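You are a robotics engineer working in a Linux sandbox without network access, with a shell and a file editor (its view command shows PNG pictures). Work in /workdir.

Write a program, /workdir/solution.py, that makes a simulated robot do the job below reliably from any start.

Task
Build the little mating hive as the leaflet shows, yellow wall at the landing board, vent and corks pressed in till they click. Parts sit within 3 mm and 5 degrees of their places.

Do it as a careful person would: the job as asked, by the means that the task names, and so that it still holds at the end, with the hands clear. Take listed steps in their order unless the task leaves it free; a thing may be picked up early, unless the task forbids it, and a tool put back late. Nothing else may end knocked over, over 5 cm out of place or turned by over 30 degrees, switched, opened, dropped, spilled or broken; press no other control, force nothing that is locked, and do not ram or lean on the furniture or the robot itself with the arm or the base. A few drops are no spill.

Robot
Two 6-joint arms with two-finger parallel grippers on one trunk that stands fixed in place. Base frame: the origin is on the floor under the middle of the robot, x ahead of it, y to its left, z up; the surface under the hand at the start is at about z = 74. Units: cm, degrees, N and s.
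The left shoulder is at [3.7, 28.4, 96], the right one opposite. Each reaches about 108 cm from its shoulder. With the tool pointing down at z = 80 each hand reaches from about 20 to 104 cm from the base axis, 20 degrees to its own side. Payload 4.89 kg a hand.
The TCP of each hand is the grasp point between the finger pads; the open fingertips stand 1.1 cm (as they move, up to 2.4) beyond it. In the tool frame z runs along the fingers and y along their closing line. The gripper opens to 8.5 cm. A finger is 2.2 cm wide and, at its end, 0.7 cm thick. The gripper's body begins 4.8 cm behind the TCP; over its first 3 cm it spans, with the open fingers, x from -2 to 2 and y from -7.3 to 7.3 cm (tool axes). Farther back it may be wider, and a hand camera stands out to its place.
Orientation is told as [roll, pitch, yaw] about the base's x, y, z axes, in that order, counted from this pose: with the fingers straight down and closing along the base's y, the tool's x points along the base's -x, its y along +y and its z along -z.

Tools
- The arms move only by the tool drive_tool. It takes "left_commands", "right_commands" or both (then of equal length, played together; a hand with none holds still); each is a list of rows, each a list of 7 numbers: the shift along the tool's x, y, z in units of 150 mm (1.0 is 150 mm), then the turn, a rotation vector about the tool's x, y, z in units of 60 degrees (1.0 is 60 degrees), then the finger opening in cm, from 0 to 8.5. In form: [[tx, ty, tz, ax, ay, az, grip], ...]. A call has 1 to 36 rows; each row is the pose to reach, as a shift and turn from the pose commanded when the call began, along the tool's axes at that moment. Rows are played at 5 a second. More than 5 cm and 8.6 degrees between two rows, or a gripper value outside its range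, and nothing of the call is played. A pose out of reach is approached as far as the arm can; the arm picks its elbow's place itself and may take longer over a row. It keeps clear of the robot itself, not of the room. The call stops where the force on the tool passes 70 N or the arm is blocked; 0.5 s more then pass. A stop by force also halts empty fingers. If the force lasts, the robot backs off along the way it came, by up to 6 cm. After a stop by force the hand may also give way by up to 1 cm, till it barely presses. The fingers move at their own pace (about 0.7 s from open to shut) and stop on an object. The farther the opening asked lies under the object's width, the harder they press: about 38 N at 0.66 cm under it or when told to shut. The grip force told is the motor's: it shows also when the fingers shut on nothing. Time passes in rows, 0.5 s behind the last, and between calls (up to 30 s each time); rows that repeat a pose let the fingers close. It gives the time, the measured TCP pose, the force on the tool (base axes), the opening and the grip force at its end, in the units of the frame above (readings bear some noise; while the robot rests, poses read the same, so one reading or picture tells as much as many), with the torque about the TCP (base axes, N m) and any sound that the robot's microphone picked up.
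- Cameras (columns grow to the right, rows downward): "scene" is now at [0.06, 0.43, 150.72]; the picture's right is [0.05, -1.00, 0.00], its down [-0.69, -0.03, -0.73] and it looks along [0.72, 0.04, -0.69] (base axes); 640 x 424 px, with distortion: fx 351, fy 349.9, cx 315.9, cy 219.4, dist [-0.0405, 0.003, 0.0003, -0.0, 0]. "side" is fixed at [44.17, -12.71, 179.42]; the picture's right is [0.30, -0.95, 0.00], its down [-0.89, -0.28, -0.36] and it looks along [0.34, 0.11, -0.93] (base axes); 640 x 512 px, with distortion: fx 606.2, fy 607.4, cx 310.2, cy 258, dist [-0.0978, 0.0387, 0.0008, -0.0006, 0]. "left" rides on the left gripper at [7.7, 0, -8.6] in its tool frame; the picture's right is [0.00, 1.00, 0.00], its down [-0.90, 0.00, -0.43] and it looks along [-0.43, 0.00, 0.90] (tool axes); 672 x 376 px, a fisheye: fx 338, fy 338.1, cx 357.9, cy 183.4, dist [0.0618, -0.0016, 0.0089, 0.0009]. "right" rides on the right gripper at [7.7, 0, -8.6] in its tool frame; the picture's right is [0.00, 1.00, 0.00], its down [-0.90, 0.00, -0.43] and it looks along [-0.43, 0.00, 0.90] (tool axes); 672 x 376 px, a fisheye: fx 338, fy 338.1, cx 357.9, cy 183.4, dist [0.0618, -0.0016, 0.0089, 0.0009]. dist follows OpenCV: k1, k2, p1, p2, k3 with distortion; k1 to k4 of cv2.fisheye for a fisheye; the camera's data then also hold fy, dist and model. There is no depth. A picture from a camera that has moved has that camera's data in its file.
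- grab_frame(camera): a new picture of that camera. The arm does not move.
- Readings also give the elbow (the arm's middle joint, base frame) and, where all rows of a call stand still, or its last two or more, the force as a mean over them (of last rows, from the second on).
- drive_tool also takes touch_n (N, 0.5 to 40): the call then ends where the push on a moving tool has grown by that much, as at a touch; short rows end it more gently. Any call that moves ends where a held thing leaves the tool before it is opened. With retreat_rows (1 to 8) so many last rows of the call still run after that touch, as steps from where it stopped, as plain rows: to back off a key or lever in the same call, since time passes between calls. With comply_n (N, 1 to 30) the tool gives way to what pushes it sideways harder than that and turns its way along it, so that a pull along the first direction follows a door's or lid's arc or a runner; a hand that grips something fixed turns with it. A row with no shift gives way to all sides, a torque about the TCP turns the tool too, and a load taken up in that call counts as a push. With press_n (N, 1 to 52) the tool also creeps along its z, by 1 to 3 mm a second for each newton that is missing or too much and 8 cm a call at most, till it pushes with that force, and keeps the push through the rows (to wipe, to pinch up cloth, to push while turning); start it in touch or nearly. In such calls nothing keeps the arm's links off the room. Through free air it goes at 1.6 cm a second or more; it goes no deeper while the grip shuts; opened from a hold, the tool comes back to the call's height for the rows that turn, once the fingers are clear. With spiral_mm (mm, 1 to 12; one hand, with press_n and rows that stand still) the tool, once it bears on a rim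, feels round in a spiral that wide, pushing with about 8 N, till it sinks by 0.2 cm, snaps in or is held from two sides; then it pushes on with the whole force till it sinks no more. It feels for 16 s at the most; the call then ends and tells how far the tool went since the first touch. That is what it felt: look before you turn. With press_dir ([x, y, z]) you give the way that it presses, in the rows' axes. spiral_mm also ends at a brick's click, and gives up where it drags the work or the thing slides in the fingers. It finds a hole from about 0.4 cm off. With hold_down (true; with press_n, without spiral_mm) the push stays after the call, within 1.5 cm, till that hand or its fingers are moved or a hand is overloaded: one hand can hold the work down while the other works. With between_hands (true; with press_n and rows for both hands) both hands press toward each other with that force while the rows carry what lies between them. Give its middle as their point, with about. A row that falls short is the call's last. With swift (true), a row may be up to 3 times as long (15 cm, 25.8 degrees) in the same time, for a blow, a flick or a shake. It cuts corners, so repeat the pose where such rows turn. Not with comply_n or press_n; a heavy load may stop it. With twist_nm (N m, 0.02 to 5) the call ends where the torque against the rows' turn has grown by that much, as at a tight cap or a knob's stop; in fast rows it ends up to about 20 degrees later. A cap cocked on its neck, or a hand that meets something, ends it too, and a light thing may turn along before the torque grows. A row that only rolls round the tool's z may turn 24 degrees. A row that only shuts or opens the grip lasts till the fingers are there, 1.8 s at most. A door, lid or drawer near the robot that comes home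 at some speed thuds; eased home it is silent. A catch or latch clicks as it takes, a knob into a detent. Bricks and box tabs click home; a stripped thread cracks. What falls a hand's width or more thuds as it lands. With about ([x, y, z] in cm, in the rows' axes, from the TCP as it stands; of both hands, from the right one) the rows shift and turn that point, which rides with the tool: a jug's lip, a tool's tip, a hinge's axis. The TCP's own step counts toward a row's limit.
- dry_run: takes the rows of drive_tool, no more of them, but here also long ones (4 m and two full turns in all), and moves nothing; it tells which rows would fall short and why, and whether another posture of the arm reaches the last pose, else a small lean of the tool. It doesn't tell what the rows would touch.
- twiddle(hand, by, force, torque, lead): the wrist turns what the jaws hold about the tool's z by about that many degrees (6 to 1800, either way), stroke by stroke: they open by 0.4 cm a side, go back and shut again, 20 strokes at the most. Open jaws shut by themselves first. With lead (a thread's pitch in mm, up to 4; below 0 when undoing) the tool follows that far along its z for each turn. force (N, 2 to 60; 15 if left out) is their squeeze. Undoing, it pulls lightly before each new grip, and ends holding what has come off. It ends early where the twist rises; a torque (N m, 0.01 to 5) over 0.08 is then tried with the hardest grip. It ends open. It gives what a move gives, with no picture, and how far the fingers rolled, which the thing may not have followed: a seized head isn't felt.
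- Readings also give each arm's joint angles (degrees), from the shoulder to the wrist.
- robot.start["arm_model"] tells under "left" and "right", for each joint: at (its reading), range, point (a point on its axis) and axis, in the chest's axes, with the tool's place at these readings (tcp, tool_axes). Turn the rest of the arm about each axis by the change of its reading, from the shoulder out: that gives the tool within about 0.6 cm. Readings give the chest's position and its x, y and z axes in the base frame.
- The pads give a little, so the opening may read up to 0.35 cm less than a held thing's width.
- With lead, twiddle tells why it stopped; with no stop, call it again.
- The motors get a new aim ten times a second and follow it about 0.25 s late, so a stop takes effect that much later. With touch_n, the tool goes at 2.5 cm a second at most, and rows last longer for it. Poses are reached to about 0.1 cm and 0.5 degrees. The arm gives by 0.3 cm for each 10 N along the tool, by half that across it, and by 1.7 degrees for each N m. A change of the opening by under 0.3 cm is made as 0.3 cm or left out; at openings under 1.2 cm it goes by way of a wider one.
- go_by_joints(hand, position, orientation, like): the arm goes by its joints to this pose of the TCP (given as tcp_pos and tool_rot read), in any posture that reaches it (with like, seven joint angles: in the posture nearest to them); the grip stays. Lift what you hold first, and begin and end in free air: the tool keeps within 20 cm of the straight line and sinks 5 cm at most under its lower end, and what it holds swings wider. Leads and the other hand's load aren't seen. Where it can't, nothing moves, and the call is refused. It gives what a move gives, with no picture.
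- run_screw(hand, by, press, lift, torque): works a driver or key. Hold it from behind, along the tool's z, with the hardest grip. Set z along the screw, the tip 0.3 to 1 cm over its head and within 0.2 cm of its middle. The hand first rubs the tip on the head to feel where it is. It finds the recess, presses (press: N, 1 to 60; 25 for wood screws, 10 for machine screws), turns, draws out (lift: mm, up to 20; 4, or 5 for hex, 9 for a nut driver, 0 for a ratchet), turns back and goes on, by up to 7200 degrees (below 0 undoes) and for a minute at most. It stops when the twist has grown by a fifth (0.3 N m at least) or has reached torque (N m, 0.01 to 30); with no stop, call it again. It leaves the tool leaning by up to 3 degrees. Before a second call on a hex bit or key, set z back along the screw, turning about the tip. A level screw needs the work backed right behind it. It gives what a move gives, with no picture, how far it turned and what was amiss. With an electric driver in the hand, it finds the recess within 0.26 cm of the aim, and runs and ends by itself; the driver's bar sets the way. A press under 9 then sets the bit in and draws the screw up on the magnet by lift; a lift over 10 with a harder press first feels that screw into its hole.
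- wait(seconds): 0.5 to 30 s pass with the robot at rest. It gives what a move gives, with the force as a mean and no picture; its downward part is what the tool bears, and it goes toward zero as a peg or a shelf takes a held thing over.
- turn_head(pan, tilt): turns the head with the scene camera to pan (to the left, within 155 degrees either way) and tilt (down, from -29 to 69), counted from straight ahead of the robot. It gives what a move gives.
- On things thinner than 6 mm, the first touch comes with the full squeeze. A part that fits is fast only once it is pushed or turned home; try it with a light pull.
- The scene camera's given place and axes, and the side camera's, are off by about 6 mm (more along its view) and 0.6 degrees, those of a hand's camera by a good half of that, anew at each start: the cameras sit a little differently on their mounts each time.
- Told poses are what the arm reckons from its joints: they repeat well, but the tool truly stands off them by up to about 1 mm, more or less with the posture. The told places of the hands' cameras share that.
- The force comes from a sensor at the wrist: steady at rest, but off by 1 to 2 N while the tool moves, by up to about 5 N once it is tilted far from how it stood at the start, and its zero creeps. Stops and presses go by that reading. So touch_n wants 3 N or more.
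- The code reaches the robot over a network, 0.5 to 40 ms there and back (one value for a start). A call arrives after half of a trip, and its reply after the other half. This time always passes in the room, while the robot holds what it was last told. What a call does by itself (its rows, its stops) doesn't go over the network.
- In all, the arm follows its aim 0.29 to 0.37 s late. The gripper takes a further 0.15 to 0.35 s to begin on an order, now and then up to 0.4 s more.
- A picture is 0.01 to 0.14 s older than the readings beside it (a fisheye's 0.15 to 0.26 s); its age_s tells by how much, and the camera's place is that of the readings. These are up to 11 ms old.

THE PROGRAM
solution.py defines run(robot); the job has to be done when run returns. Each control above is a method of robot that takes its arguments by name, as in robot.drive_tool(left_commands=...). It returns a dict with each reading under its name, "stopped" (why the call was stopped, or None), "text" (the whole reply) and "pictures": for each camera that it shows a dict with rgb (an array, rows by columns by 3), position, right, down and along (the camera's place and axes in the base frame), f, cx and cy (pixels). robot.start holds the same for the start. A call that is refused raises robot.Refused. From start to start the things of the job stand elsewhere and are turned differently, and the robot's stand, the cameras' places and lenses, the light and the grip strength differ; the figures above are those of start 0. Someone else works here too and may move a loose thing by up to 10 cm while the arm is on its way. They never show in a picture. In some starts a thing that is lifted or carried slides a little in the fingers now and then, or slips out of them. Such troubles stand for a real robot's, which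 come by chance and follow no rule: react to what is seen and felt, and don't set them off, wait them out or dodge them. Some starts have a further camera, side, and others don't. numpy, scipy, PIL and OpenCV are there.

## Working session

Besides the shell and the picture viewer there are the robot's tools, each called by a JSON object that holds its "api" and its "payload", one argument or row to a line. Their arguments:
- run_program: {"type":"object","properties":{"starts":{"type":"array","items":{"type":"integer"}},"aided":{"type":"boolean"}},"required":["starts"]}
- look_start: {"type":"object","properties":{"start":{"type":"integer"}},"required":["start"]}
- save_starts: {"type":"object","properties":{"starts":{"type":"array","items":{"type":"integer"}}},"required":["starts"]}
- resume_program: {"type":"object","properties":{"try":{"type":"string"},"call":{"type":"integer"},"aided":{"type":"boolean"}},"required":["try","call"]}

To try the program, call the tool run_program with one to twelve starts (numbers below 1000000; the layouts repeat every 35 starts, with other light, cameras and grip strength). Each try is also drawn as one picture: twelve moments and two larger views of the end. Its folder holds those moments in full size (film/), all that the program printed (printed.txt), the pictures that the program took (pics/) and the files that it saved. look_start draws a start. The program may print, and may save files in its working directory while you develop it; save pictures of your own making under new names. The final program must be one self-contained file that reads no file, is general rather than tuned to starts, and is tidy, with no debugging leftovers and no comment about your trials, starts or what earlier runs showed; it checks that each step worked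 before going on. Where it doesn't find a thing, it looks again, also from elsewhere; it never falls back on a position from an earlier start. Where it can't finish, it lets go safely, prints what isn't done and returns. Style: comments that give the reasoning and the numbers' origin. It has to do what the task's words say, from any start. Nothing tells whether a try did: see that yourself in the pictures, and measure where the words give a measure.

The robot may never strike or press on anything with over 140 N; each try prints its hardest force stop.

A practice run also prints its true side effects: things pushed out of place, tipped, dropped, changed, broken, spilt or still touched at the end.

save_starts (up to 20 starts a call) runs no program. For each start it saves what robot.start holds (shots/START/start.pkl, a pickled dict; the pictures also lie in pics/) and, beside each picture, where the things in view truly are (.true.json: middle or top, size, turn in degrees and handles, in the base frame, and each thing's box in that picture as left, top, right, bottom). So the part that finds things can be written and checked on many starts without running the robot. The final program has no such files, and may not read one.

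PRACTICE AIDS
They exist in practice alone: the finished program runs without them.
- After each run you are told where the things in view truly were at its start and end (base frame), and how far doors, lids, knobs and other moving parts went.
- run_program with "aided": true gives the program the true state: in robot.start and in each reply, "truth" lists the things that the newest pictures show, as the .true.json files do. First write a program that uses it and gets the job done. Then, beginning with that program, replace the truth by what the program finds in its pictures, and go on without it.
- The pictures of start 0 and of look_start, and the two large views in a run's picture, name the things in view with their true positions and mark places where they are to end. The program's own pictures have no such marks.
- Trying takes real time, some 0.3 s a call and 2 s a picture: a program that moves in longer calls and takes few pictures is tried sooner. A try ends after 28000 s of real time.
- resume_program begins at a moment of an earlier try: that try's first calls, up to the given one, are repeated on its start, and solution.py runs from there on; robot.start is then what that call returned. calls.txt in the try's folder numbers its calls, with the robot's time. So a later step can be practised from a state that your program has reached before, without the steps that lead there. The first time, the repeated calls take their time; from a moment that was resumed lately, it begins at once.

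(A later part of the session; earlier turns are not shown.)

{"api": "run_program", "payload": {
  "starts": [0,1,2,3,4,5,6,7,8,9,10,11],
  "aided": true
}}

```text
start 0: the program ran to its end; ended at 1362 s after 662 calls; force stops 0; side effects: none; picture: runs/013_start0/film.png
truly, at the start (base frame, cm): hive floor middle [87.2, 4.1, 80.9], turned -96.0 degrees; yellow front wall middle [84.2, -15.3, 79.3], turned 180.0 degrees; white long wall middle [84.2, -11.1, 79.3], turned -180.0 degrees; end wall middle [77.8, -19.9, 79.3], turned -90.0 degrees; end wall middle [90.6, -19.9, 79.3], turned -90.0 degrees; comb frame middle [87.0, -26.8, 80.0], turned -90.0 degrees; comb frame middle [87.0, -30.4, 80.0], turned -90.0 degrees; comb frame middle [87.0, -34.0, 80.0], turned -90.0 degrees; comb frame middle [87.0, -37.6, 80.0], turned -90.0 degrees; queen excluder middle [75.8, -32.2, 79.4], turned 0.0 degrees; feeder tub middle [65.3, -38.0, 78.7], turned -82.0 degrees; entrance gate middle [65.2, -9.0, 77.2], turned -90.0 degrees; crown board middle [81.4, 25.9, 75.1], turned -3.0 degrees; hive roof middle [80.3, 43.2, 76.9], turned -2.0 degrees; vent insert middle [63.1, 17.8, 75.0], turned 139.0 degrees; cork stopper middle [62.1, 30.5, 75.0], turned -61.0 degrees
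truly, at the end (base frame, cm): hive floor middle [71.0, 8.1, 80.9], turned 180.0 degrees; yellow front wall middle [71.1, 12.7, 80.4], turned 180.0 degrees; white long wall middle [71.1, 0.9, 80.4], turned 180.0 degrees; end wall middle [60.6, 6.7, 80.4], turned 0.0 degrees; end wall middle [81.6, 6.6, 80.4], turned 0.0 degrees; comb frame middle [79.3, 6.6, 81.0], turned 0.0 degrees; comb frame middle [76.2, 6.6, 81.0], turned 0.0 degrees; comb frame middle [72.9, 6.8, 81.0], turned -1.0 degrees; comb frame middle [69.7, 6.7, 81.0], turned 0.0 degrees; queen excluder middle [67.3, 6.6, 80.4], turned 0.0 degrees; feeder tub middle [63.7, 6.5, 80.3], turned 0.0 degrees; entrance gate middle [74.6, 13.1, 78.4], turned 0.0 degrees; crown board middle [71.1, 6.7, 86.3], turned 0.0 degrees; hive roof middle [71.2, 6.6, 87.7], turned 0.0 degrees; vent insert middle [74.4, 6.6, 75.9], turned 139.0 degrees; cork stopper middle [76.1, 6.7, 86.3], turned -60.0 degrees
the floor is not where it should be
the right arm did not arrive: None
the right arm did not arrive: None
the left arm did not arrive: None
the floor is not where it should be
cannot find the floor
cannot find the floor
cannot find the floor
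cannot find the floor
Not built in: roof

start 1: the program ran to its end; ended at 1279 s after 624 calls; force stops 0; side effects: none; picture: runs/013_start1/film.png
truly, at the start (base frame, cm): hive floor middle [84.4, 5.9, 80.9], turned -99.0 degrees; yellow front wall middle [84.2, -15.3, 79.3], turned 180.0 degrees; white long wall middle [84.2, -11.1, 79.3], turned -180.0 degrees; end wall middle [77.8, -19.9, 79.3], turned -90.0 degrees; end wall middle [90.6, -19.9, 79.3], turned -90.0 degrees; comb frame middle [87.0, -26.8, 80.0], turned -90.0 degrees; comb frame middle [87.0, -30.4, 80.0], turned -90.0 degrees; comb frame middle [87.0, -34.0, 80.0], turned -90.0 degrees; comb frame middle [87.0, -37.6, 80.0], turned -90.0 degrees; queen excluder middle [75.8, -32.2, 79.4], turned 0.0 degrees; feeder tub middle [75.4, -49.7, 78.7], turned 91.0 degrees; entrance gate middle [65.2, -9.0, 77.2], turned -90.0 degrees; crown board middle [73.1, 28.6, 75.1], turned -1.0 degrees; hive roof middle [80.6, 44.9, 76.9], turned -3.0 degrees; vent insert middle [67.8, -31.1, 75.0], turned -122.0 degrees; cork stopper middle [65.1, 13.8, 75.0], turned 27.0 degrees
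truly, at the end (base frame, cm): hive floor middle [71.0, 7.7, 80.9], turned 180.0 degrees; yellow front wall middle [71.1, 12.3, 80.4], turned 180.0 degrees; white long wall middle [71.0, 0.5, 80.4], turned 180.0 degrees; end wall middle [60.5, 6.4, 80.4], turned 0.0 degrees; end wall middle [81.5, 6.1, 80.4], turned 0.0 degrees; comb frame middle [79.3, 6.2, 81.0], turned 0.0 degrees; comb frame middle [76.1, 6.2, 81.0], turned 0.0 degrees; comb frame middle [72.9, 6.2, 81.0], turned -1.0 degrees; comb frame middle [69.7, 6.3, 81.0], turned 0.0 degrees; queen excluder middle [67.2, 6.3, 80.4], turned 0.0 degrees; feeder tub middle [63.6, 6.3, 80.3], turned 180.0 degrees; entrance gate middle [74.4, 12.6, 78.4], turned -1.0 degrees; crown board middle [70.9, 6.1, 86.3], turned 0.0 degrees; hive roof middle [71.0, 6.2, 87.7], turned 0.0 degrees; vent insert middle [74.4, 6.2, 75.9], turned -123.0 degrees; cork stopper middle [75.9, 6.1, 86.3], turned 27.0 degrees
the right arm did not arrive: None
the right arm did not arrive: None
the right arm did not arrive: None
the floor is not where it should be
cannot find the floor
cannot find the floor
cannot find the floor
cannot find the floor
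Not built in: roof

start 2: the program ran to its end; ended at 606 s after 290 calls; force stops 0; side effects: none; picture: runs/013_start2/film.png
truly, at the start (base frame, cm): hive floor middle [80.6, 5.5, 80.9], turned -91.0 degrees; yellow front wall middle [84.2, -15.3, 79.3], turned 180.0 degrees; white long wall middle [86.6, -10.9, 79.3], turned 177.0 degrees; end wall middle [77.8, -19.9, 79.3], turned -90.0 degrees; end wall middle [90.6, -19.9, 79.3], turned -90.0 degrees; comb frame middle [87.0, -26.8, 80.0], turned -90.0 degrees; comb frame middle [87.0, -30.4, 80.0], turned -90.0 degrees; comb frame middle [87.0, -34.0, 80.0], turned -90.0 degrees; comb frame middle [87.0, -37.6, 80.0], turned -90.0 degrees; queen excluder middle [75.8, -32.2, 79.4], turned 0.0 degrees; feeder tub middle [64.7, 6.9, 78.7], turned -42.0 degrees; entrance gate middle [65.2, -9.0, 77.2], turned -90.0 degrees; crown board middle [86.7, 25.7, 75.1], turned 1.0 degrees; hive roof middle [84.1, 43.5, 76.9], turned 3.0 degrees; vent insert middle [93.7, -5.0, 75.0], turned 114.0 degrees; cork stopper middle [66.2, 20.4, 75.0], turned -124.0 degrees
truly, at the end (base frame, cm): hive floor middle [64.5, 11.1, 80.9], turned -90.0 degrees; yellow front wall middle [59.9, 11.1, 80.4], turned -90.0 degrees; white long wall middle [71.7, 11.1, 80.4], turned -90.0 degrees; end wall middle [66.0, 0.6, 80.4], turned -90.0 degrees; end wall middle [66.0, 21.5, 80.4], turned -90.0 degrees; comb frame middle [87.0, -26.8, 80.0], turned -90.0 degrees; comb frame middle [87.0, -30.4, 80.0], turned -90.0 degrees; comb frame middle [87.0, -34.0, 80.0], turned -90.0 degrees; comb frame middle [87.0, -37.6, 80.0], turned -90.0 degrees; queen excluder middle [75.8, -32.2, 79.4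], turned 0.0 degrees; feeder tub middle [62.4, -24.1, 78.7], turned 0.0 degrees; entrance gate middle [65.2, -9.0, 77.2], turned -90.0 degrees; crown board middle [86.7, 25.7, 75.1], turned 1.0 degrees; hive roof middle [84.1, 43.5, 76.9], turned 3.0 degrees; vent insert middle [66.0, 14.5, 75.9], turned 174.0 degrees; cork stopper middle [62.4, 43.6, 75.0], turned -124.0 degrees
the floor is not where it should be
the right arm did not arrive: None
no room to move the gate to
no room to move the gate to
no room to move the gate to
no room to move the gate to
no room to move the gate to
Not built in: gate, feeder, excluder, frame, frame, frame, frame, crown board, cork, cork, roof

start 3: the program ran to its end; ended at 1158 s after 556 calls; force stops 0; side effects: none; picture: runs/013_start3/film.png
truly, at the start (base frame, cm): hive floor middle [86.3, 3.8, 80.9], turned -96.0 degrees; yellow front wall middle [84.2, -15.3, 79.3], turned 180.0 degrees; white long wall middle [84.2, -11.1, 79.3], turned -180.0 degrees; end wall middle [77.8, -19.9, 79.3], turned -90.0 degrees; end wall middle [90.6, -19.9, 79.3], turned -90.0 degrees; comb frame middle [87.0, -26.8, 80.0], turned -90.0 degrees; comb frame middle [87.0, -30.4, 80.0], turned -90.0 degrees; comb frame middle [87.0, -34.0, 80.0], turned -90.0 degrees; comb frame middle [87.0, -37.6, 80.0], turned -90.0 degrees; queen excluder middle [75.8, -32.2, 79.4], turned 0.0 degrees; feeder tub middle [85.5, -48.7, 78.7], turned 144.0 degrees; entrance gate middle [65.2, -9.0, 77.2], turned -90.0 degrees; crown board middle [85.8, 26.8, 75.1], turned -2.0 degrees; hive roof middle [83.2, 46.4, 76.9], turned -175.0 degrees; vent insert middle [65.5, 18.5, 75.0], turned -12.0 degrees; cork stopper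 middle [62.5, 34.8, 75.0], turned -60.0 degrees
truly, at the end (base frame, cm): hive floor middle [71.2, 4.0, 80.9], turned 179.0 degrees; yellow front wall middle [71.3, 8.6, 80.4], turned 179.0 degrees; white long wall middle [71.1, -3.2, 80.4], turned 179.0 degrees; end wall middle [60.7, 2.6, 80.4], turned -1.0 degrees; end wall middle [81.7, 2.1, 80.7], turned -1.0 degrees; comb frame middle [87.0, -26.8, 80.0], turned -90.0 degrees; comb frame middle [87.0, -30.4, 80.0], turned -90.0 degrees; comb frame middle [87.0, -34.0, 80.0], turned -90.0 degrees; comb frame middle [87.0, -37.6, 80.0], turned -90.0 degrees; queen excluder middle [75.8, -32.2, 79.4], turned 0.0 degrees; feeder tub middle [85.5, -48.7, 78.7], turned 144.0 degrees; entrance gate middle [65.2, -9.0, 77.2], turned -90.0 degrees; crown board middle [85.8, 26.8, 75.1], turned -2.0 degrees; hive roof middle [83.2, 46.4, 76.9], turned -175.0 degrees; vent insert middle [74.6, 2.4, 75.9], turned -13.0 degrees; cork stopper middle [62.5, 34.8, 75.0], turned -60.0 degrees
the vent is not where it should be
the part slipped out of the right hand
the end wall does not go in
the end wall does not go in
the part slipped out of the right hand
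no room to move the gate to
no room to move the gate to
no room to move the gate to
no room to move the gate to
no room to move the gate to
Not built in: gate, feeder, excluder, frame, frame, frame, frame, crown board, cork, cork, roof

start 4: the program ran to its end; ended at 373 s after 189 calls; force stops 0; side effects: none; picture: runs/013_start4/film.png
truly, at the start (base frame, cm): hive floor middle [82.3, 16.1, 80.9], turned -92.0 degrees; yellow front wall middle [84.2, -5.3, 79.3], turned 180.0 degrees; white long wall middle [84.2, -1.1, 79.3], turned -180.0 degrees; end wall middle [77.8, -9.9, 79.3], turned -90.0 degrees; end wall middle [90.6, -9.9, 79.3], turned -90.0 degrees; comb frame middle [87.0, -16.8, 80.0], turned -90.0 degrees; comb frame middle [87.0, -20.4, 80.0], turned -90.0 degrees; comb frame middle [87.0, -24.0, 80.0], turned -90.0 degrees; comb frame middle [87.0, -27.6, 80.0], turned -90.0 degrees; queen excluder middle [75.8, -22.2, 79.4], turned 0.0 degrees; feeder tub middle [66.1, 11.8, 78.7], turned 24.0 degrees; entrance gate middle [65.2, 1.0, 77.2], turned -90.0 degrees; crown board middle [83.5, 36.8, 75.1], turned 1.0 degrees; hive roof middle [84.5, 53.4, 76.9], turned -5.0 degrees; vent insert middle [70.2, -2.3, 75.0], turned 105.0 degrees; cork stopper middle [66.6, 36.0, 75.0], turned 2.0 degrees
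truly, at the end (base frame, cm): hive floor middle [71.2, 18.5, 80.9], turned 0.0 degrees; yellow front wall middle [84.2, -5.3, 79.3], turned 180.0 degrees; white long wall middle [84.2, -1.1, 79.3], turned -180.0 degrees; end wall middle [77.8, -9.9, 79.3], turned -90.0 degrees; end wall middle [90.6, -9.9, 79.3], turned -90.0 degrees; comb frame middle [87.0, -16.8, 80.0], turned -90.0 degrees; comb frame middle [87.0, -20.4, 80.0], turned -90.0 degrees; comb frame middle [87.0, -24.0, 80.0], turned -90.0 degrees; comb frame middle [87.0, -27.6, 80.0], turned -90.0 degrees; queen excluder middle [75.8, -22.2, 79.4], turned 0.0 degrees; feeder tub middle [62.4, -25.6, 78.7], turned 0.0 degrees; entrance gate middle [65.2, 1.0, 77.2], turned -90.0 degrees; crown board middle [83.5, 36.8, 75.1], turned 1.0 degrees; hive roof middle [84.5, 53.4, 76.9], turned -5.0 degrees; vent insert middle [68.7, 3.8, 75.4], turned 94.0 degrees; cork stopper middle [66.6, 36.0, 75.0], turned 2.0 degrees
the feeder is not where it should be
the part slipped out of the left hand
cannot find the vent
cannot find the vent
cannot find the vent
cannot find the vent
Not built in: vent, end wall, end wall, white wall, yellow wall, gate, feeder, excluder, frame, frame, frame, frame, crown board, cork, cork, roof

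start 5: the program ran to its end; ended at 219 s after 96 calls; force stops 0; side effects: none; picture: runs/013_start5/film.png
truly, at the start (base frame, cm): hive floor middle [83.9, 4.7, 80.9], turned -99.0 degrees; yellow front wall middle [84.2, -15.3, 79.3], turned 180.0 degrees; white long wall middle [84.2, -11.1, 79.3], turned -180.0 degrees; end wall middle [77.8, -19.9, 79.3], turned -90.0 degrees; end wall middle [90.6, -19.9, 79.3], turned -90.0 degrees; comb frame middle [87.0, -26.8, 80.0], turned -90.0 degrees; comb frame middle [87.0, -30.4, 80.0], turned -90.0 degrees; comb frame middle [87.0, -34.0, 80.0], turned -90.0 degrees; comb frame middle [87.0, -37.6, 80.0], turned -90.0 degrees; queen excluder middle [75.8, -32.2, 79.4], turned 0.0 degrees; feeder tub middle [87.8, -45.1, 78.7], turned -88.0 degrees; entrance gate middle [65.2, -9.0, 77.2], turned -90.0 degrees; crown board middle [84.2, 26.9, 75.1], turned 0.0 degrees; hive roof middle [80.5, 44.6, 76.9], turned -1.0 degrees; vent insert middle [63.3, 0.7, 75.0], turned -56.0 degrees; cork stopper middle [62.1, 19.3, 75.0], turned 63.0 degrees
truly, at the end (base frame, cm): hive floor middle [70.9, 8.1, 80.9], turned 180.0 degrees; yellow front wall middle [84.2, -15.3, 79.3], turned 180.0 degrees; white long wall middle [84.2, -11.1, 79.3], turned -180.0 degrees; end wall middle [77.8, -19.9, 79.3], turned -90.0 degrees; end wall middle [90.6, -19.9, 79.3], turned -90.0 degrees; comb frame middle [87.0, -26.8, 80.0], turned -90.0 degrees; comb frame middle [87.0, -30.4, 80.0], turned -90.0 degrees; comb frame middle [87.0, -34.0, 80.0], turned -90.0 degrees; comb frame middle [87.0, -37.6, 80.0], turned -90.0 degrees; queen excluder middle [75.8, -32.2, 79.4], turned 0.0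 degrees; feeder tub middle [87.8, -45.1, 78.7], turned -88.0 degrees; entrance gate middle [65.2, -9.0, 77.2], turned -90.0 degrees; crown board middle [84.2, 26.9, 75.1], turned 0.0 degrees; hive roof middle [80.5, 44.6, 76.9], turned -1.0 degrees; vent insert middle [74.3, 6.6, 75.9], turned -56.0 degrees; cork stopper middle [62.1, 19.3, 75.0], turned 63.0 degrees
the right arm did not arrive: None
the right arm did not arrive: None
the right arm did not arrive: None
the right arm did not arrive: None
the right arm did not arrive: None
Not built in: vent, end wall, end wall, white wall, yellow wall, gate, feeder, excluder, frame, frame, frame, frame, crown board, cork, cork, roof

start 6: the program ran to its end; ended at 915 s after 462 calls; force stops 0; side effects: none; picture: runs/013_start6/film.png
truly, at the start (base frame, cm): hive floor middle [79.8, 19.1, 80.9], turned -92.0 degrees; yellow front wall middle [84.2, -0.3, 79.3], turned 180.0 degrees; white long wall middle [84.2, 3.9, 79.3], turned -180.0 degrees; end wall middle [77.8, -4.9, 79.3], turned -90.0 degrees; end wall middle [90.6, -4.9, 79.3], turned -90.0 degrees; comb frame middle [87.0, -11.8, 80.0], turned -90.0 degrees; comb frame middle [87.0, -15.4, 80.0], turned -90.0 degrees; comb frame middle [87.0, -19.0, 80.0], turned -90.0 degrees; comb frame middle [87.0, -22.6, 80.0], turned -90.0 degrees; queen excluder middle [75.8, -17.2, 79.4], turned 0.0 degrees; feeder tub middle [91.3, -32.6, 78.7], turned 123.0 degrees; entrance gate middle [65.2, 6.0, 77.2], turned -90.0 degrees; crown board middle [83.0, 40.7, 75.1], turned -5.0 degrees; hive roof middle [80.9, 59.3, 76.9], turned 6.0 degrees; vent insert middle [64.0, -10.8, 75.0], turned -137.0 degrees; cork stopper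 middle [61.9, 39.4, 75.0], turned -126.0 degrees
truly, at the end (base frame, cm): hive floor middle [64.5, -26.4, 80.9], turned -90.0 degrees; yellow front wall middle [60.0, -26.4, 80.4], turned -91.0 degrees; white long wall middle [71.7, -26.5, 80.4], turned -90.0 degrees; end wall middle [65.9, -36.9, 80.4], turned -91.0 degrees; end wall middle [66.1, -15.9, 80.4], turned -90.0 degrees; comb frame middle [66.0, -27.8, 81.0], turned -90.0 degrees; comb frame middle [66.1, -24.6, 81.0], turned -91.0 degrees; comb frame middle [66.1, -18.2, 81.0], turned -91.0 degrees; comb frame middle [66.1, -21.4, 81.0], turned -91.0 degrees; queen excluder middle [66.1, -30.2, 80.4], turned 90.0 degrees; feeder tub middle [66.0, -33.8, 80.3], turned 89.0 degrees; entrance gate middle [59.6, -23.0, 78.4], turned -90.0 degrees; crown board middle [66.1, -26.5, 86.3], turned -90.0 degrees; hive roof middle [80.9, 59.3, 76.9], turned 6.0 degrees; vent insert middle [66.0, -23.1, 75.9], turned -138.0 degrees; cork stopper middle [66.1, -21.5, 86.3], turned -128.0 degrees
the left arm did not arrive: None
the left arm did not arrive: None
the left arm did not arrive: None
the left arm did not arrive: None
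the left arm did not arrive: None
Not built in: cork, roof

start 7: the program ran to its end; ended at 1116 s after 564 calls; force stops 0; side effects: none; picture: runs/013_start7/film.png
truly, at the start (base frame, cm): hive floor middle [84.7, 16.3, 80.9], turned 177.0 degrees; yellow front wall middle [84.2, -5.3, 79.3], turned 180.0 degrees; white long wall middle [84.2, -1.1, 79.3], turned -180.0 degrees; end wall middle [77.8, -9.9, 79.3], turned -90.0 degrees; end wall middle [90.6, -9.9, 79.3], turned -90.0 degrees; comb frame middle [87.0, -16.8, 80.0], turned -90.0 degrees; comb frame middle [87.0, -20.4, 80.0], turned -90.0 degrees; comb frame middle [87.0, -24.0, 80.0], turned -90.0 degrees; comb frame middle [87.0, -27.6, 80.0], turned -90.0 degrees; queen excluder middle [75.8, -22.2, 79.4], turned 0.0 degrees; feeder tub middle [64.3, -25.0, 78.7], turned -75.0 degrees; entrance gate middle [65.2, 1.0, 77.2], turned -90.0 degrees; crown board middle [83.7, 39.4, 75.1], turned 1.0 degrees; hive roof middle [80.7, 55.6, 76.9], turned -1.0 degrees; vent insert middle [67.9, 13.2, 75.0], turned 177.0 degrees; cork stopper middle [66.3, 19.5, 75.0], turned 58.0 degrees
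truly, at the end (base frame, cm): hive floor middle [64.6, -28.0, 80.9], turned -90.0 degrees; yellow front wall middle [60.0, -27.8, 80.4], turned -90.0 degrees; white long wall middle [71.8, -28.0, 80.4], turned -90.0 degrees; end wall middle [66.0, -38.5, 80.4], turned -91.0 degrees; end wall middle [66.2, -17.5, 80.4], turned -90.0 degrees; comb frame middle [66.2, -29.3, 81.0], turned -91.0 degrees; comb frame middle [66.3, -19.7, 81.0], turned -91.0 degrees; comb frame middle [66.2, -22.9, 81.0], turned -90.0 degrees; comb frame middle [66.2, -26.1, 81.0], turned -91.0 degrees; queen excluder middle [66.1, -31.8, 80.4], turned 89.0 degrees; feeder tub middle [66.1, -35.5, 80.3], turned -90.0 degrees; entrance gate middle [59.7, -24.5, 78.4], turned -90.0 degrees; crown board middle [66.2, -28.0, 86.3], turned 90.0 degrees; hive roof middle [66.1, -27.9, 87.7], turned -90.0 degrees; vent insert middle [66.1, -24.6, 75.9], turned 177.0 degrees; cork stopper middle [66.2, -23.0, 86.3], turned 59.0 degrees
the floor is not where it should be
cannot find the floor
cannot find the floor
cannot find the floor
cannot find the floor
Not built in: roof

start 8: the program ran to its end; ended at 350 s after 129 calls; force stops 0; side effects: none; picture: runs/013_start8/film.png
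truly, at the start (base frame, cm): hive floor middle [82.2, 7.1, 80.9], turned 176.0 degrees; yellow front wall middle [84.2, -15.3, 79.3], turned 180.0 degrees; white long wall middle [84.2, -11.1, 79.3], turned -180.0 degrees; end wall middle [77.8, -19.9, 79.3], turned -90.0 degrees; end wall middle [90.6, -19.9, 79.3], turned -90.0 degrees; comb frame middle [87.0, -26.8, 80.0], turned -90.0 degrees; comb frame middle [87.0, -30.4, 80.0], turned -90.0 degrees; comb frame middle [87.0, -34.0, 80.0], turned -90.0 degrees; comb frame middle [87.0, -37.6, 80.0], turned -90.0 degrees; queen excluder middle [75.8, -32.2, 79.4], turned 0.0 degrees; feeder tub middle [69.5, -46.0, 78.7], turned -102.0 degrees; entrance gate middle [65.2, -9.0, 77.2], turned -90.0 degrees; crown board middle [84.4, 25.2, 75.1], turned 2.0 degrees; hive roof middle [80.8, 43.0, 76.9], turned 3.0 degrees; vent insert middle [103.1, -7.6, 75.0], turned -156.0 degrees; cork stopper middle [62.6, 5.5, 75.0], turned -4.0 degrees
truly, at the end (base frame, cm): hive floor middle [70.9, 8.0, 80.9], turned -180.0 degrees; yellow front wall middle [84.2, -15.3, 79.3], turned 180.0 degrees; white long wall middle [84.2, -11.1, 79.3], turned -180.0 degrees; end wall middle [77.8, -19.9, 79.3], turned -90.0 degrees; end wall middle [90.6, -19.9, 79.3], turned -90.0 degrees; comb frame middle [87.0, -26.8, 80.0], turned -90.0 degrees; comb frame middle [87.0, -30.4, 80.0], turned -90.0 degrees; comb frame middle [87.0, -34.0, 80.0], turned -90.0 degrees; comb frame middle [87.0, -37.6, 80.0], turned -90.0 degrees; queen excluder middle [75.8, -32.2, 79.4], turned 0.0 degrees; feeder tub middle [69.5, -46.0, 78.7], turned -102.0 degrees; entrance gate middle [65.2, -9.0, 77.2], turned -90.0 degrees;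 crown board middle [84.4, 25.2, 75.1], turned 2.0 degrees; hive roof middle [80.8, 43.0, 76.9], turned 3.0 degrees; vent insert middle [103.1, -7.6, 75.0], turned -156.0 degrees; cork stopper middle [62.5, -22.4, 75.0], turned -4.0 degrees
the floor is not where it should be
no room to move the vent to
no room to move the vent to
no room to move the vent to
no room to move the vent to
no room to move the vent to
Not built in: vent, end wall, end wall, white wall, yellow wall, gate, feeder, excluder, frame, frame, frame, frame, crown board, cork, cork, roof

start 9: the program ran to its end; ended at 1227 s after 600 calls; force stops 0; side effects: none; picture: runs/013_start9/film.png
truly, at the start (base frame, cm): hive floor middle [89.4, 14.4, 80.9], turned -89.0 degrees; yellow front wall middle [89.2, -5.3, 79.3], turned 180.0 degrees; white long wall middle [89.2, -1.1, 79.3], turned -180.0 degrees; end wall middle [82.8, -9.9, 79.3], turned -90.0 degrees; end wall middle [95.6, -9.9, 79.3], turned -90.0 degrees; comb frame middle [92.0, -16.8, 80.0], turned -90.0 degrees; comb frame middle [92.0, -20.4, 80.0], turned -90.0 degrees; comb frame middle [92.0, -24.0, 80.0], turned -90.0 degrees; comb frame middle [92.0, -27.6, 80.0], turned -90.0 degrees; queen excluder middle [80.8, -22.2, 79.4], turned 0.0 degrees; feeder tub middle [69.0, -15.7, 78.7], turned -167.0 degrees; entrance gate middle [70.2, 1.0, 77.2], turned -90.0 degrees; crown board middle [88.2, 34.9, 75.1], turned 0.0 degrees; hive roof middle [83.7, 53.6, 76.9], turned -5.0 degrees; vent insert middle [69.3, 23.2, 75.0], turned 149.0 degrees; cork stopper middle [72.1, 16.4, 75.0], turned -23.0 degrees
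truly, at the end (base frame, cm): hive floor middle [69.5, -25.2, 80.9], turned -90.0 degrees; yellow front wall middle [65.0, -25.3, 80.4], turned -90.0 degrees; white long wall middle [76.7, -25.2, 80.4], turned -90.0 degrees; end wall middle [71.1, -35.7, 80.4], turned -90.0 degrees; end wall middle [70.9, -14.6, 80.4], turned -90.0 degrees; comb frame middle [70.9, -17.0, 81.0], turned -90.0 degrees; comb frame middle [71.0, -20.3, 81.0], turned -90.0 degrees; comb frame middle [71.0, -23.4, 81.0], turned -90.0 degrees; comb frame middle [71.1, -26.6, 81.0], turned -90.0 degrees; queen excluder middle [71.1, -29.1, 80.4], turned -90.0 degrees; feeder tub middle [71.2, -32.6, 80.3], turned -90.0 degrees; entrance gate middle [64.6, -21.8, 78.4], turned -90.0 degrees; crown board middle [71.1, -25.2, 86.3], turned -90.0 degrees; hive roof middle [71.1, -25.3, 87.7], turned -90.0 degrees; vent insert middle [71.0, -21.8, 75.9], turned 150.0 degrees; cork stopper middle [71.1, -20.2, 86.3], turned -23.0 degrees
the floor is not where it should be
cannot find the floor
cannot find the floor
cannot find the floor
cannot find the floor
Not built in: roof

start 10: the program ran to its end; ended at 215 s after 93 calls; force stops 0; side effects: none; picture: runs/013_start10/film.png
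truly, at the start (base frame, cm): hive floor middle [94.3, 5.8, 80.9], turned -89.0 degrees; yellow front wall middle [89.2, -15.3, 79.3], turned 180.0 degrees; white long wall middle [89.2, -11.1, 79.3], turned -180.0 degrees; end wall middle [82.8, -19.9, 79.3], turned -90.0 degrees; end wall middle [95.6, -19.9, 79.3], turned -90.0 degrees; comb frame middle [92.0, -26.8, 80.0], turned -90.0 degrees; comb frame middle [92.0, -30.4, 80.0], turned -90.0 degrees; comb frame middle [92.0, -34.0, 80.0], turned -90.0 degrees; comb frame middle [92.0, -37.6, 80.0], turned -90.0 degrees; queen excluder middle [80.8, -32.2, 79.4], turned 0.0 degrees; feeder tub middle [80.0, 0.5, 78.7], turned 6.0 degrees; entrance gate middle [70.2, -9.0, 77.2], turned -90.0 degrees; crown board middle [85.4, 26.5, 75.1], turned 1.0 degrees; hive roof middle [87.7, 43.7, 76.9], turned 4.0 degrees; vent insert middle [68.8, 33.5, 75.0], turned 68.0 degrees; cork stopper middle [68.8, 7.7, 75.0], turned -116.0 degrees
truly, at the end (base frame, cm): hive floor middle [74.8, 8.1, 80.9], turned 180.0 degrees; yellow front wall middle [89.2, -15.3, 79.3], turned 180.0 degrees; white long wall middle [89.2, -11.1, 79.3], turned -180.0 degrees; end wall middle [82.8, -19.9, 79.3], turned -90.0 degrees; end wall middle [95.6, -19.9, 79.3], turned -90.0 degrees; comb frame middle [92.0, -26.8, 80.0], turned -90.0 degrees; comb frame middle [92.0, -30.4, 80.0], turned -90.0 degrees; comb frame middle [92.0, -34.0, 80.0], turned -90.0 degrees; comb frame middle [92.0, -37.6, 80.0], turned -90.0 degrees; queen excluder middle [80.8, -32.2, 79.4], turned 0.0 degrees; feeder tub middle [67.1, -25.7, 78.7], turned 0.0 degrees; entrance gate middle [70.2, -9.0, 77.2], turned -90.0 degrees; crown board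 middle [85.4, 26.5, 75.1], turned 1.0 degrees; hive roof middle [87.7, 43.7, 76.9], turned 4.0 degrees; vent insert middle [78.2, 6.6, 75.9], turned 68.0 degrees; cork stopper middle [68.5, -39.0, 75.0], turned -116.0 degrees
the left arm did not arrive: None
the left arm did not arrive: None
the left arm did not arrive: None
the left arm did not arrive: None
the left arm did not arrive: None
Not built in: vent, end wall, end wall, white wall, yellow wall, gate, feeder, excluder, frame, frame, frame, frame, crown board, cork, cork, roof
the left arm did not arrive: None

start 11: the program ran to its end; ended at 1064 s after 522 calls; force stops 0; side effects: none; picture: runs/013_start11/film.png
truly, at the start (base frame, cm): hive floor middle [87.2, 4.9, 80.9], turned -86.0 degrees; yellow front wall middle [84.2, -15.3, 79.3], turned -180.0 degrees; white long wall middle [84.2, -11.1, 79.3], turned -180.0 degrees; end wall middle [77.8, -19.9, 79.3], turned -90.0 degrees; end wall middle [90.6, -19.9, 79.3], turned -90.0 degrees; comb frame middle [87.0, -26.8, 80.0], turned -90.0 degrees; comb frame middle [87.0, -30.4, 80.0], turned -90.0 degrees; comb frame middle [87.0, -34.0, 80.0], turned -90.0 degrees; comb frame middle [87.0, -37.6, 80.0], turned -90.0 degrees; queen excluder middle [75.8, -32.2, 79.4], turned 0.0 degrees; feeder tub middle [65.1, -21.3, 78.7], turned -6.0 degrees; entrance gate middle [65.2, -9.0, 77.2], turned -90.0 degrees; crown board middle [85.6, 27.0, 75.1], turned -1.0 degrees; hive roof middle [83.3, 44.5, 76.9], turned 1.0 degrees; vent insert middle [66.0, 39.4, 75.0], turned -144.0 degrees; cork stopper middle [65.4, 22.2, 75.0], turned 101.0 degrees
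truly, at the end (base frame, cm): hive floor middle [70.8, 7.6, 80.9], turned -179.0 degrees; yellow front wall middle [70.7, 12.2, 80.4], turned -179.0 degrees; white long wall middle [70.8, 0.4, 80.4], turned -179.0 degrees; end wall middle [60.3, 5.9, 80.4], turned 1.0 degrees; end wall middle [81.3, 6.1, 80.4], turned 1.0 degrees; comb frame middle [79.0, 6.1, 81.0], turned 1.0 degrees; comb frame middle [75.7, 6.2, 81.0], turned 0.0 degrees; comb frame middle [72.5, 6.0, 81.0], turned 1.0 degrees; comb frame middle [69.3, 6.0, 81.0], turned 0.0 degrees; queen excluder middle [66.9, 6.0, 80.4], turned 1.0 degrees; feeder tub middle [63.4, 6.0, 80.3], turned 0.0 degrees; entrance gate middle [74.0, 12.6, 78.4], turned -179.0 degrees; crown board middle [70.9, 6.1, 86.3], turned 1.0 degrees; hive roof middle [83.3, 44.5, 76.9], turned 1.0 degrees; vent insert middle [74.2, 6.1, 75.9], turned -144.0 degrees; cork stopper middle [65.9, 6.1, 86.3], turned 102.0 degrees
the part slipped out of the right hand
the part slipped out of the right hand
the right arm did not arrive: None
the right arm did not arrive: None
the right arm did not arrive: None
the right arm did not arrive: None
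the right arm did not arrive: None
Not built in: cork, roof
the right arm did not arrive: None
```

```bash
cd /workdir; ls; ls runs | tail -30
```

```text
dev
pics
py
runs
shots
solution.py
src
start0
tmp
008_start1
009_start0
009_start1
009_start10
009_start11
009_start2
009_start3
009_start4
009_start5
009_start6
009_start7
009_start8
009_start9
010_start3
011_start3
011_start33
012_start3
012_start33
013_start0
013_start1
013_start10
013_start11
013_start2
013_start3
013_start4
013_start5
013_start6
013_start7
013_start8
013_start9
```

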